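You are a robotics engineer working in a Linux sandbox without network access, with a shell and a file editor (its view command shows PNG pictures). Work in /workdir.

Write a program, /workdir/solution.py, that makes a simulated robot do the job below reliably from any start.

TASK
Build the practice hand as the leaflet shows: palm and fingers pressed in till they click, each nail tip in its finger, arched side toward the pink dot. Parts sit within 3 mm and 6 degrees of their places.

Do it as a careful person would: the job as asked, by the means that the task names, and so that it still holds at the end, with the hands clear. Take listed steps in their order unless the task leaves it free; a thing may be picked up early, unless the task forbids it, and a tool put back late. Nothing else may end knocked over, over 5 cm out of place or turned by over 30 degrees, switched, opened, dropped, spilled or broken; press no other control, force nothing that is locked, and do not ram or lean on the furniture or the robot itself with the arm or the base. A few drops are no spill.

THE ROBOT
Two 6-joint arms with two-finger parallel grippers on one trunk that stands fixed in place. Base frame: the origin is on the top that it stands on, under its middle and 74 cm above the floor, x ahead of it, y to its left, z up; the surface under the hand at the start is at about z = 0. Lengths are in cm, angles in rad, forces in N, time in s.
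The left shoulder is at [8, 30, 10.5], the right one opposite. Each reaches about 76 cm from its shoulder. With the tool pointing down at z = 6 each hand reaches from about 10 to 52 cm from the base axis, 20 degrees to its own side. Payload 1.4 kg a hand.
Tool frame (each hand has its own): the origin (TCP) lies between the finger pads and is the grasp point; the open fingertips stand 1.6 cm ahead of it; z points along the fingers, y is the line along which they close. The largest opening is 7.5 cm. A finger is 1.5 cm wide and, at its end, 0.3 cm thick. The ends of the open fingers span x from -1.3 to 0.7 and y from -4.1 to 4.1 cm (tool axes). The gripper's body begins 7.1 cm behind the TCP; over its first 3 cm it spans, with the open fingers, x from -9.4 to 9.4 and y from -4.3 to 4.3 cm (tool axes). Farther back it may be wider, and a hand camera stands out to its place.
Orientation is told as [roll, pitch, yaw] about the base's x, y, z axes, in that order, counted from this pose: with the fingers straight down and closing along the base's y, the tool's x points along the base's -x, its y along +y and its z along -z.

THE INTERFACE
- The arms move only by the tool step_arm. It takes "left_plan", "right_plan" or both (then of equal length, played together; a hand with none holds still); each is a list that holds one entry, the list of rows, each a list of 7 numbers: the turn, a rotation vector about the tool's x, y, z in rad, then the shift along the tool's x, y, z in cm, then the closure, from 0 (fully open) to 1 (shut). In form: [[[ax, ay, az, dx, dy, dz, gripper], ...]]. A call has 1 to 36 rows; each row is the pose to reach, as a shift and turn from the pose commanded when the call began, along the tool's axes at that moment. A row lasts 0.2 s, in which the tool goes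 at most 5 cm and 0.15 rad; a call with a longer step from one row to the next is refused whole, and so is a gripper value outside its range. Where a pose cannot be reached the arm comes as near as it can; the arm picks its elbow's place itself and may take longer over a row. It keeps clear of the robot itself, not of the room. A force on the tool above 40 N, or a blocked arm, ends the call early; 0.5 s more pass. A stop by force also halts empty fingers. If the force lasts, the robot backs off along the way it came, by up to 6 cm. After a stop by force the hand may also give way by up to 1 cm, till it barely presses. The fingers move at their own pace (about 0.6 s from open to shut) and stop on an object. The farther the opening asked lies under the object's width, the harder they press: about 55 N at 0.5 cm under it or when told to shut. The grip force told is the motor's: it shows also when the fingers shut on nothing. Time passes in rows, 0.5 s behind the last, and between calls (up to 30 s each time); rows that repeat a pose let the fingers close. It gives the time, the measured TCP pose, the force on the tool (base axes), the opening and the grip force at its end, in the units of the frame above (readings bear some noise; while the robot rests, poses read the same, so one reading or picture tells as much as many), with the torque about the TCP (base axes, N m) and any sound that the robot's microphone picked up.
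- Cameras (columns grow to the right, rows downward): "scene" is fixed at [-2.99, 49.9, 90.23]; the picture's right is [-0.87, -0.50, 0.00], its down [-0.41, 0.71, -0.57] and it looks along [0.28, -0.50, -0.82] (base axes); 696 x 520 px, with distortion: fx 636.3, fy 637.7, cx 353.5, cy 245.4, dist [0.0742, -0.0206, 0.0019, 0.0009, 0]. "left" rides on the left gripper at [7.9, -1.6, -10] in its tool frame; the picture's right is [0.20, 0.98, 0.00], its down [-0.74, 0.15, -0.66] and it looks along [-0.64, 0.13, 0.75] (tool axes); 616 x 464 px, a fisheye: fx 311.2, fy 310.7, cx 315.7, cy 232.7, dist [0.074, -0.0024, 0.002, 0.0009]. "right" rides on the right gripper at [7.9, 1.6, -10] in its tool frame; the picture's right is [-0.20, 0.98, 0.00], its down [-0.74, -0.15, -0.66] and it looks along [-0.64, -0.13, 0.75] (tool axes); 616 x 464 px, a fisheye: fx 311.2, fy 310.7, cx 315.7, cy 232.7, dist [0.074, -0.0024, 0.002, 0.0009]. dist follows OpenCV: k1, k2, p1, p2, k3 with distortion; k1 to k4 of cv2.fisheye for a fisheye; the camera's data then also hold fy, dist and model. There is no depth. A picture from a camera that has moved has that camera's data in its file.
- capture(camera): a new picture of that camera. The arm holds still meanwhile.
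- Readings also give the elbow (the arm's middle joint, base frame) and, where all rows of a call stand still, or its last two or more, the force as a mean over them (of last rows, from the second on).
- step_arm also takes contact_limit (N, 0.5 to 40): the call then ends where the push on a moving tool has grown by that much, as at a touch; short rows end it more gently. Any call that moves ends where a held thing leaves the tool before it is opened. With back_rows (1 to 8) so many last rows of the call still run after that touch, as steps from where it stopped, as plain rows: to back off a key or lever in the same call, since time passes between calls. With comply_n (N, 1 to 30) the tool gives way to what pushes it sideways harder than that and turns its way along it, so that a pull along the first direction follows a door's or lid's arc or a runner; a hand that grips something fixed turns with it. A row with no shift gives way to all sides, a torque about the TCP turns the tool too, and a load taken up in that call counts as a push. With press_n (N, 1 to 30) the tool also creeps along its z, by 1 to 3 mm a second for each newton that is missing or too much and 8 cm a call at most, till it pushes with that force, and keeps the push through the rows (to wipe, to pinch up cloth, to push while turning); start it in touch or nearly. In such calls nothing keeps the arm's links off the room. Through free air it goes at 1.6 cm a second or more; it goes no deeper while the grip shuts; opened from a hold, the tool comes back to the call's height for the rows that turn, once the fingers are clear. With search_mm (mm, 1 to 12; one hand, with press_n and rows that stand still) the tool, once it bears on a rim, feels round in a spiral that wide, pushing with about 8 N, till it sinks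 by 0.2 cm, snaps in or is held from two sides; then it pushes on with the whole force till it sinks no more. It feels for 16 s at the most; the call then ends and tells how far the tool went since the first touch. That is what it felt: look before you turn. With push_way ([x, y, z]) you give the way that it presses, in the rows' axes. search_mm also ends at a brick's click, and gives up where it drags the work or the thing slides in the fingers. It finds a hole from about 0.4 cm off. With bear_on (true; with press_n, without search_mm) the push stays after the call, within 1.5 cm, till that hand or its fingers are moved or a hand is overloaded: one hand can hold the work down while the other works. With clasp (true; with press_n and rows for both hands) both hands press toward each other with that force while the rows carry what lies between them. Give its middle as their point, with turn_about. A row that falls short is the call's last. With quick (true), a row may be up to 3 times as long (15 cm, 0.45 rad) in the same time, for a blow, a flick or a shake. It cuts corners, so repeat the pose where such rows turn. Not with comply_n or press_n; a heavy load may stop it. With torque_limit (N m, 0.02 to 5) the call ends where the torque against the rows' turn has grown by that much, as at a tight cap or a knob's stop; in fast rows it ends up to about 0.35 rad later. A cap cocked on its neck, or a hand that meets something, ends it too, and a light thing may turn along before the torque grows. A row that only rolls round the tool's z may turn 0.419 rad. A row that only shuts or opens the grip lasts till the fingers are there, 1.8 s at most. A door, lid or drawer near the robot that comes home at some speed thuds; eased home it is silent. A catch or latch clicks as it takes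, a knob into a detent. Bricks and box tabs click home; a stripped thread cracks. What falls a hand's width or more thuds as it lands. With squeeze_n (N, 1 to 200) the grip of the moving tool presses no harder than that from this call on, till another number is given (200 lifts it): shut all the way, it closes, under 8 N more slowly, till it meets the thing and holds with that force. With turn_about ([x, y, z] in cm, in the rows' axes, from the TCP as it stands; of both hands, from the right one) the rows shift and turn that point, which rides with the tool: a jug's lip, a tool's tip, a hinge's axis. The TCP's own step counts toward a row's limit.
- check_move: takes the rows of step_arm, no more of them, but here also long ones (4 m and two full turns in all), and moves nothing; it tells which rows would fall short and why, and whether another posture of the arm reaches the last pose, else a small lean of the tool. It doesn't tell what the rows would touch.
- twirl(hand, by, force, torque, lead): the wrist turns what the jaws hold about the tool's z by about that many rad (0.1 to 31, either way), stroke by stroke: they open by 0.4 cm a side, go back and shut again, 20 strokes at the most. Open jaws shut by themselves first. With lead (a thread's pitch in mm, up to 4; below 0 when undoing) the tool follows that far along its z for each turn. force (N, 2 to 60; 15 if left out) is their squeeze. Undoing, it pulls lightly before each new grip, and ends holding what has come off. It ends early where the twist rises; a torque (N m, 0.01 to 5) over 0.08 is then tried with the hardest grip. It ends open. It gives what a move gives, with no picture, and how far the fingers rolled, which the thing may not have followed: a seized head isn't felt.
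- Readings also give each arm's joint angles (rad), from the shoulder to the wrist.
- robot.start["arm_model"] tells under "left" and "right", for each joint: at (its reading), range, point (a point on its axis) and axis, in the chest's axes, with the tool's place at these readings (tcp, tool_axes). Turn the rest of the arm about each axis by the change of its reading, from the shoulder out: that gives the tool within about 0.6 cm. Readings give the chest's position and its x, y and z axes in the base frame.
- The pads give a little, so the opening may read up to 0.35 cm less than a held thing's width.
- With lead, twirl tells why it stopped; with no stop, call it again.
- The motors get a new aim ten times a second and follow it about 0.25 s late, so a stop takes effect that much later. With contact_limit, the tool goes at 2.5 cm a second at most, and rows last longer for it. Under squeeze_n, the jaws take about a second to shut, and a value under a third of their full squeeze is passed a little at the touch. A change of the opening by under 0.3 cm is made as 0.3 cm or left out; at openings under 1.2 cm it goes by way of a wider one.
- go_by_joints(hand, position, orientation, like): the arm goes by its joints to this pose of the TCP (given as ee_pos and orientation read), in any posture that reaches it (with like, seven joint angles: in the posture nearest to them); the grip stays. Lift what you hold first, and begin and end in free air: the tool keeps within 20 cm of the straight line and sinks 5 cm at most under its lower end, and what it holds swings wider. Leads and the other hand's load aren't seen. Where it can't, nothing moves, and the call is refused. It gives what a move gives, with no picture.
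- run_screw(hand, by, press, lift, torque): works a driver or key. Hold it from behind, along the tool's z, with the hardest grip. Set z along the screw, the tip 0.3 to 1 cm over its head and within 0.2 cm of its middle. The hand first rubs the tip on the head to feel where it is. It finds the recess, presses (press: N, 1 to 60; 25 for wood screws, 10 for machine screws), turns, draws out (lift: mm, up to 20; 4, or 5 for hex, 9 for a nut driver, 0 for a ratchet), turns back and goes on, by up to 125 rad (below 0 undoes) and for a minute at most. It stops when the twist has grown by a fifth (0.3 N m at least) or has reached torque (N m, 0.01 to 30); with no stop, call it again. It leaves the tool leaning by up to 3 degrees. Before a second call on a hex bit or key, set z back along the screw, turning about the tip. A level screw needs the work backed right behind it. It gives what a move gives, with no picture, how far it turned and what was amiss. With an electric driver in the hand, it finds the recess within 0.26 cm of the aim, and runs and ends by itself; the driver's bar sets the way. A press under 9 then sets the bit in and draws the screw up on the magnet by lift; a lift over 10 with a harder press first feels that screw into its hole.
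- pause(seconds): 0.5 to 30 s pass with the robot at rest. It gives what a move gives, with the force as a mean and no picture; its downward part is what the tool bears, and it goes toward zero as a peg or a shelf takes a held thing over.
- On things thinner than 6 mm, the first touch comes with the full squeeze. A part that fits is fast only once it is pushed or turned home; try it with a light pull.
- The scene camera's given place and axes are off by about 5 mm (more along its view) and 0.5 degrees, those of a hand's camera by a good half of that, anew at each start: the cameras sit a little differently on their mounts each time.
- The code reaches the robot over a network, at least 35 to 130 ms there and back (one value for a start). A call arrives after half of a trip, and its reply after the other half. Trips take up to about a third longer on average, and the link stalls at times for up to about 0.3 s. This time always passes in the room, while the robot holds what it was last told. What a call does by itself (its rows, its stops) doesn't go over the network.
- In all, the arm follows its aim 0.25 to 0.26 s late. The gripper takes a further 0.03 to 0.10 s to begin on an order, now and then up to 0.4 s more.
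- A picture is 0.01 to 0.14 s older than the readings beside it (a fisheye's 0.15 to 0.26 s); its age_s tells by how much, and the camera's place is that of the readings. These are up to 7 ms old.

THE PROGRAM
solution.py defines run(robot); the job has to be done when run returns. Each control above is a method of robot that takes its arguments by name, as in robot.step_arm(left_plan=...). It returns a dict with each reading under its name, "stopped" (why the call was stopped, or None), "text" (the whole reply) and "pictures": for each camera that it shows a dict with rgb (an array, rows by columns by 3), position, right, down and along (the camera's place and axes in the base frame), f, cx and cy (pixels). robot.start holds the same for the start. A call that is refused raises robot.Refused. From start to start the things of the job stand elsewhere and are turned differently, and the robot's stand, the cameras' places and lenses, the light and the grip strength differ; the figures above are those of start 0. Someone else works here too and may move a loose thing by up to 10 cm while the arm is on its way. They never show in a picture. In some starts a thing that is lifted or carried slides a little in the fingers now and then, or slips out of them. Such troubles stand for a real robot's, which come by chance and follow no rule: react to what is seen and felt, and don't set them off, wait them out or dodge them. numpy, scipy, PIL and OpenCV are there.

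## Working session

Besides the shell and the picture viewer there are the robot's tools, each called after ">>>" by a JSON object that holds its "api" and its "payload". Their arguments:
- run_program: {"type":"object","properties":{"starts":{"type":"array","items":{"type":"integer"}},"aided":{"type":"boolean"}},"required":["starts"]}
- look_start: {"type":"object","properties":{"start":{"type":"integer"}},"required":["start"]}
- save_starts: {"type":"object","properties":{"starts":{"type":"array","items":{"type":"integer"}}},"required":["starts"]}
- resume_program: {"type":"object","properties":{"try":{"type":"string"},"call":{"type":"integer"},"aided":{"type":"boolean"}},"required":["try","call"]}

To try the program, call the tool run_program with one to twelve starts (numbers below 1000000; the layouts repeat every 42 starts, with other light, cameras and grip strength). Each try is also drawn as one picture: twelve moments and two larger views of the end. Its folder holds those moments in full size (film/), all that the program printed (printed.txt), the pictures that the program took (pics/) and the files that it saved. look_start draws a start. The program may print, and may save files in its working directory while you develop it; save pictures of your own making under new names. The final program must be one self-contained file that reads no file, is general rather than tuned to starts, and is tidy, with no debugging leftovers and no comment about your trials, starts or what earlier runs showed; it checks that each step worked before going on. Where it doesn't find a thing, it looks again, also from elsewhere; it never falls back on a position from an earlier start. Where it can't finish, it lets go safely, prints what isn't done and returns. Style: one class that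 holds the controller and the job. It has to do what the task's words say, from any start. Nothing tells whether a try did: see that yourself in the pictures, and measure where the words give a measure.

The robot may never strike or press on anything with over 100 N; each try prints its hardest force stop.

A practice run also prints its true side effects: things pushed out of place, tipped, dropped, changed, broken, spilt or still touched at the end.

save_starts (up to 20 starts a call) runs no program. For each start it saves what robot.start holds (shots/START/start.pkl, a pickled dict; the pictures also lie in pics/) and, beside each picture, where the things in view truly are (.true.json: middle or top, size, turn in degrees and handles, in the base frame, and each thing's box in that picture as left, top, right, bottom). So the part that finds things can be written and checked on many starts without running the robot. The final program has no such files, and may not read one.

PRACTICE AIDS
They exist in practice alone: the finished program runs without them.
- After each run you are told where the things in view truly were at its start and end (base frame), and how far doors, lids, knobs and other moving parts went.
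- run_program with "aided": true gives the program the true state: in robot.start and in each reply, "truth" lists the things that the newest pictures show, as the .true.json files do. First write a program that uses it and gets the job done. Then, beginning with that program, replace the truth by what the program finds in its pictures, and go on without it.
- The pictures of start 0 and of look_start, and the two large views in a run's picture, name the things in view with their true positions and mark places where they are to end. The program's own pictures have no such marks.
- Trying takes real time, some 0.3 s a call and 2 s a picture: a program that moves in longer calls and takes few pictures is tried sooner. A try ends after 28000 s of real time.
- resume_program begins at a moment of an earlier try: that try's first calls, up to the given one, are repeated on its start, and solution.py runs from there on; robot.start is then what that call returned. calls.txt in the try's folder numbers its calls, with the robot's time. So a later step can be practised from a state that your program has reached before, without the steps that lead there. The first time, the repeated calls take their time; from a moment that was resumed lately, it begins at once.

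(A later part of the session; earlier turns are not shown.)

View /workdir/out/a.png

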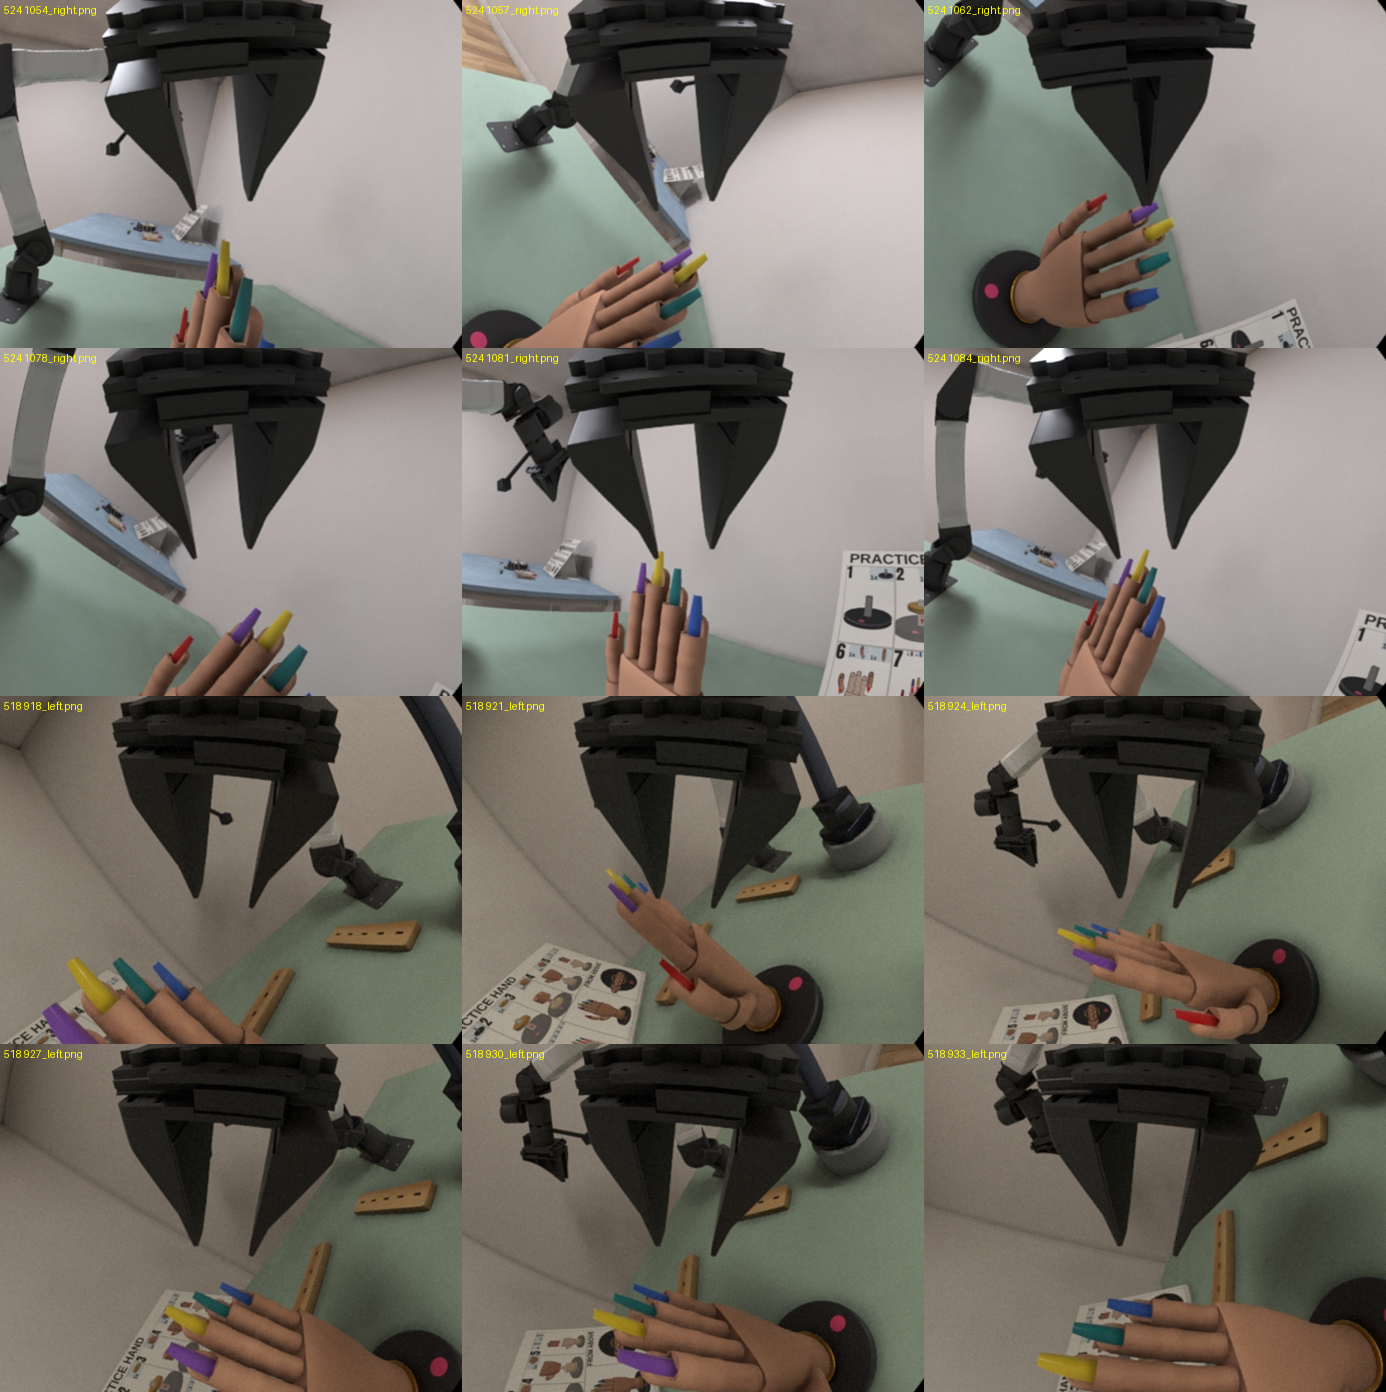

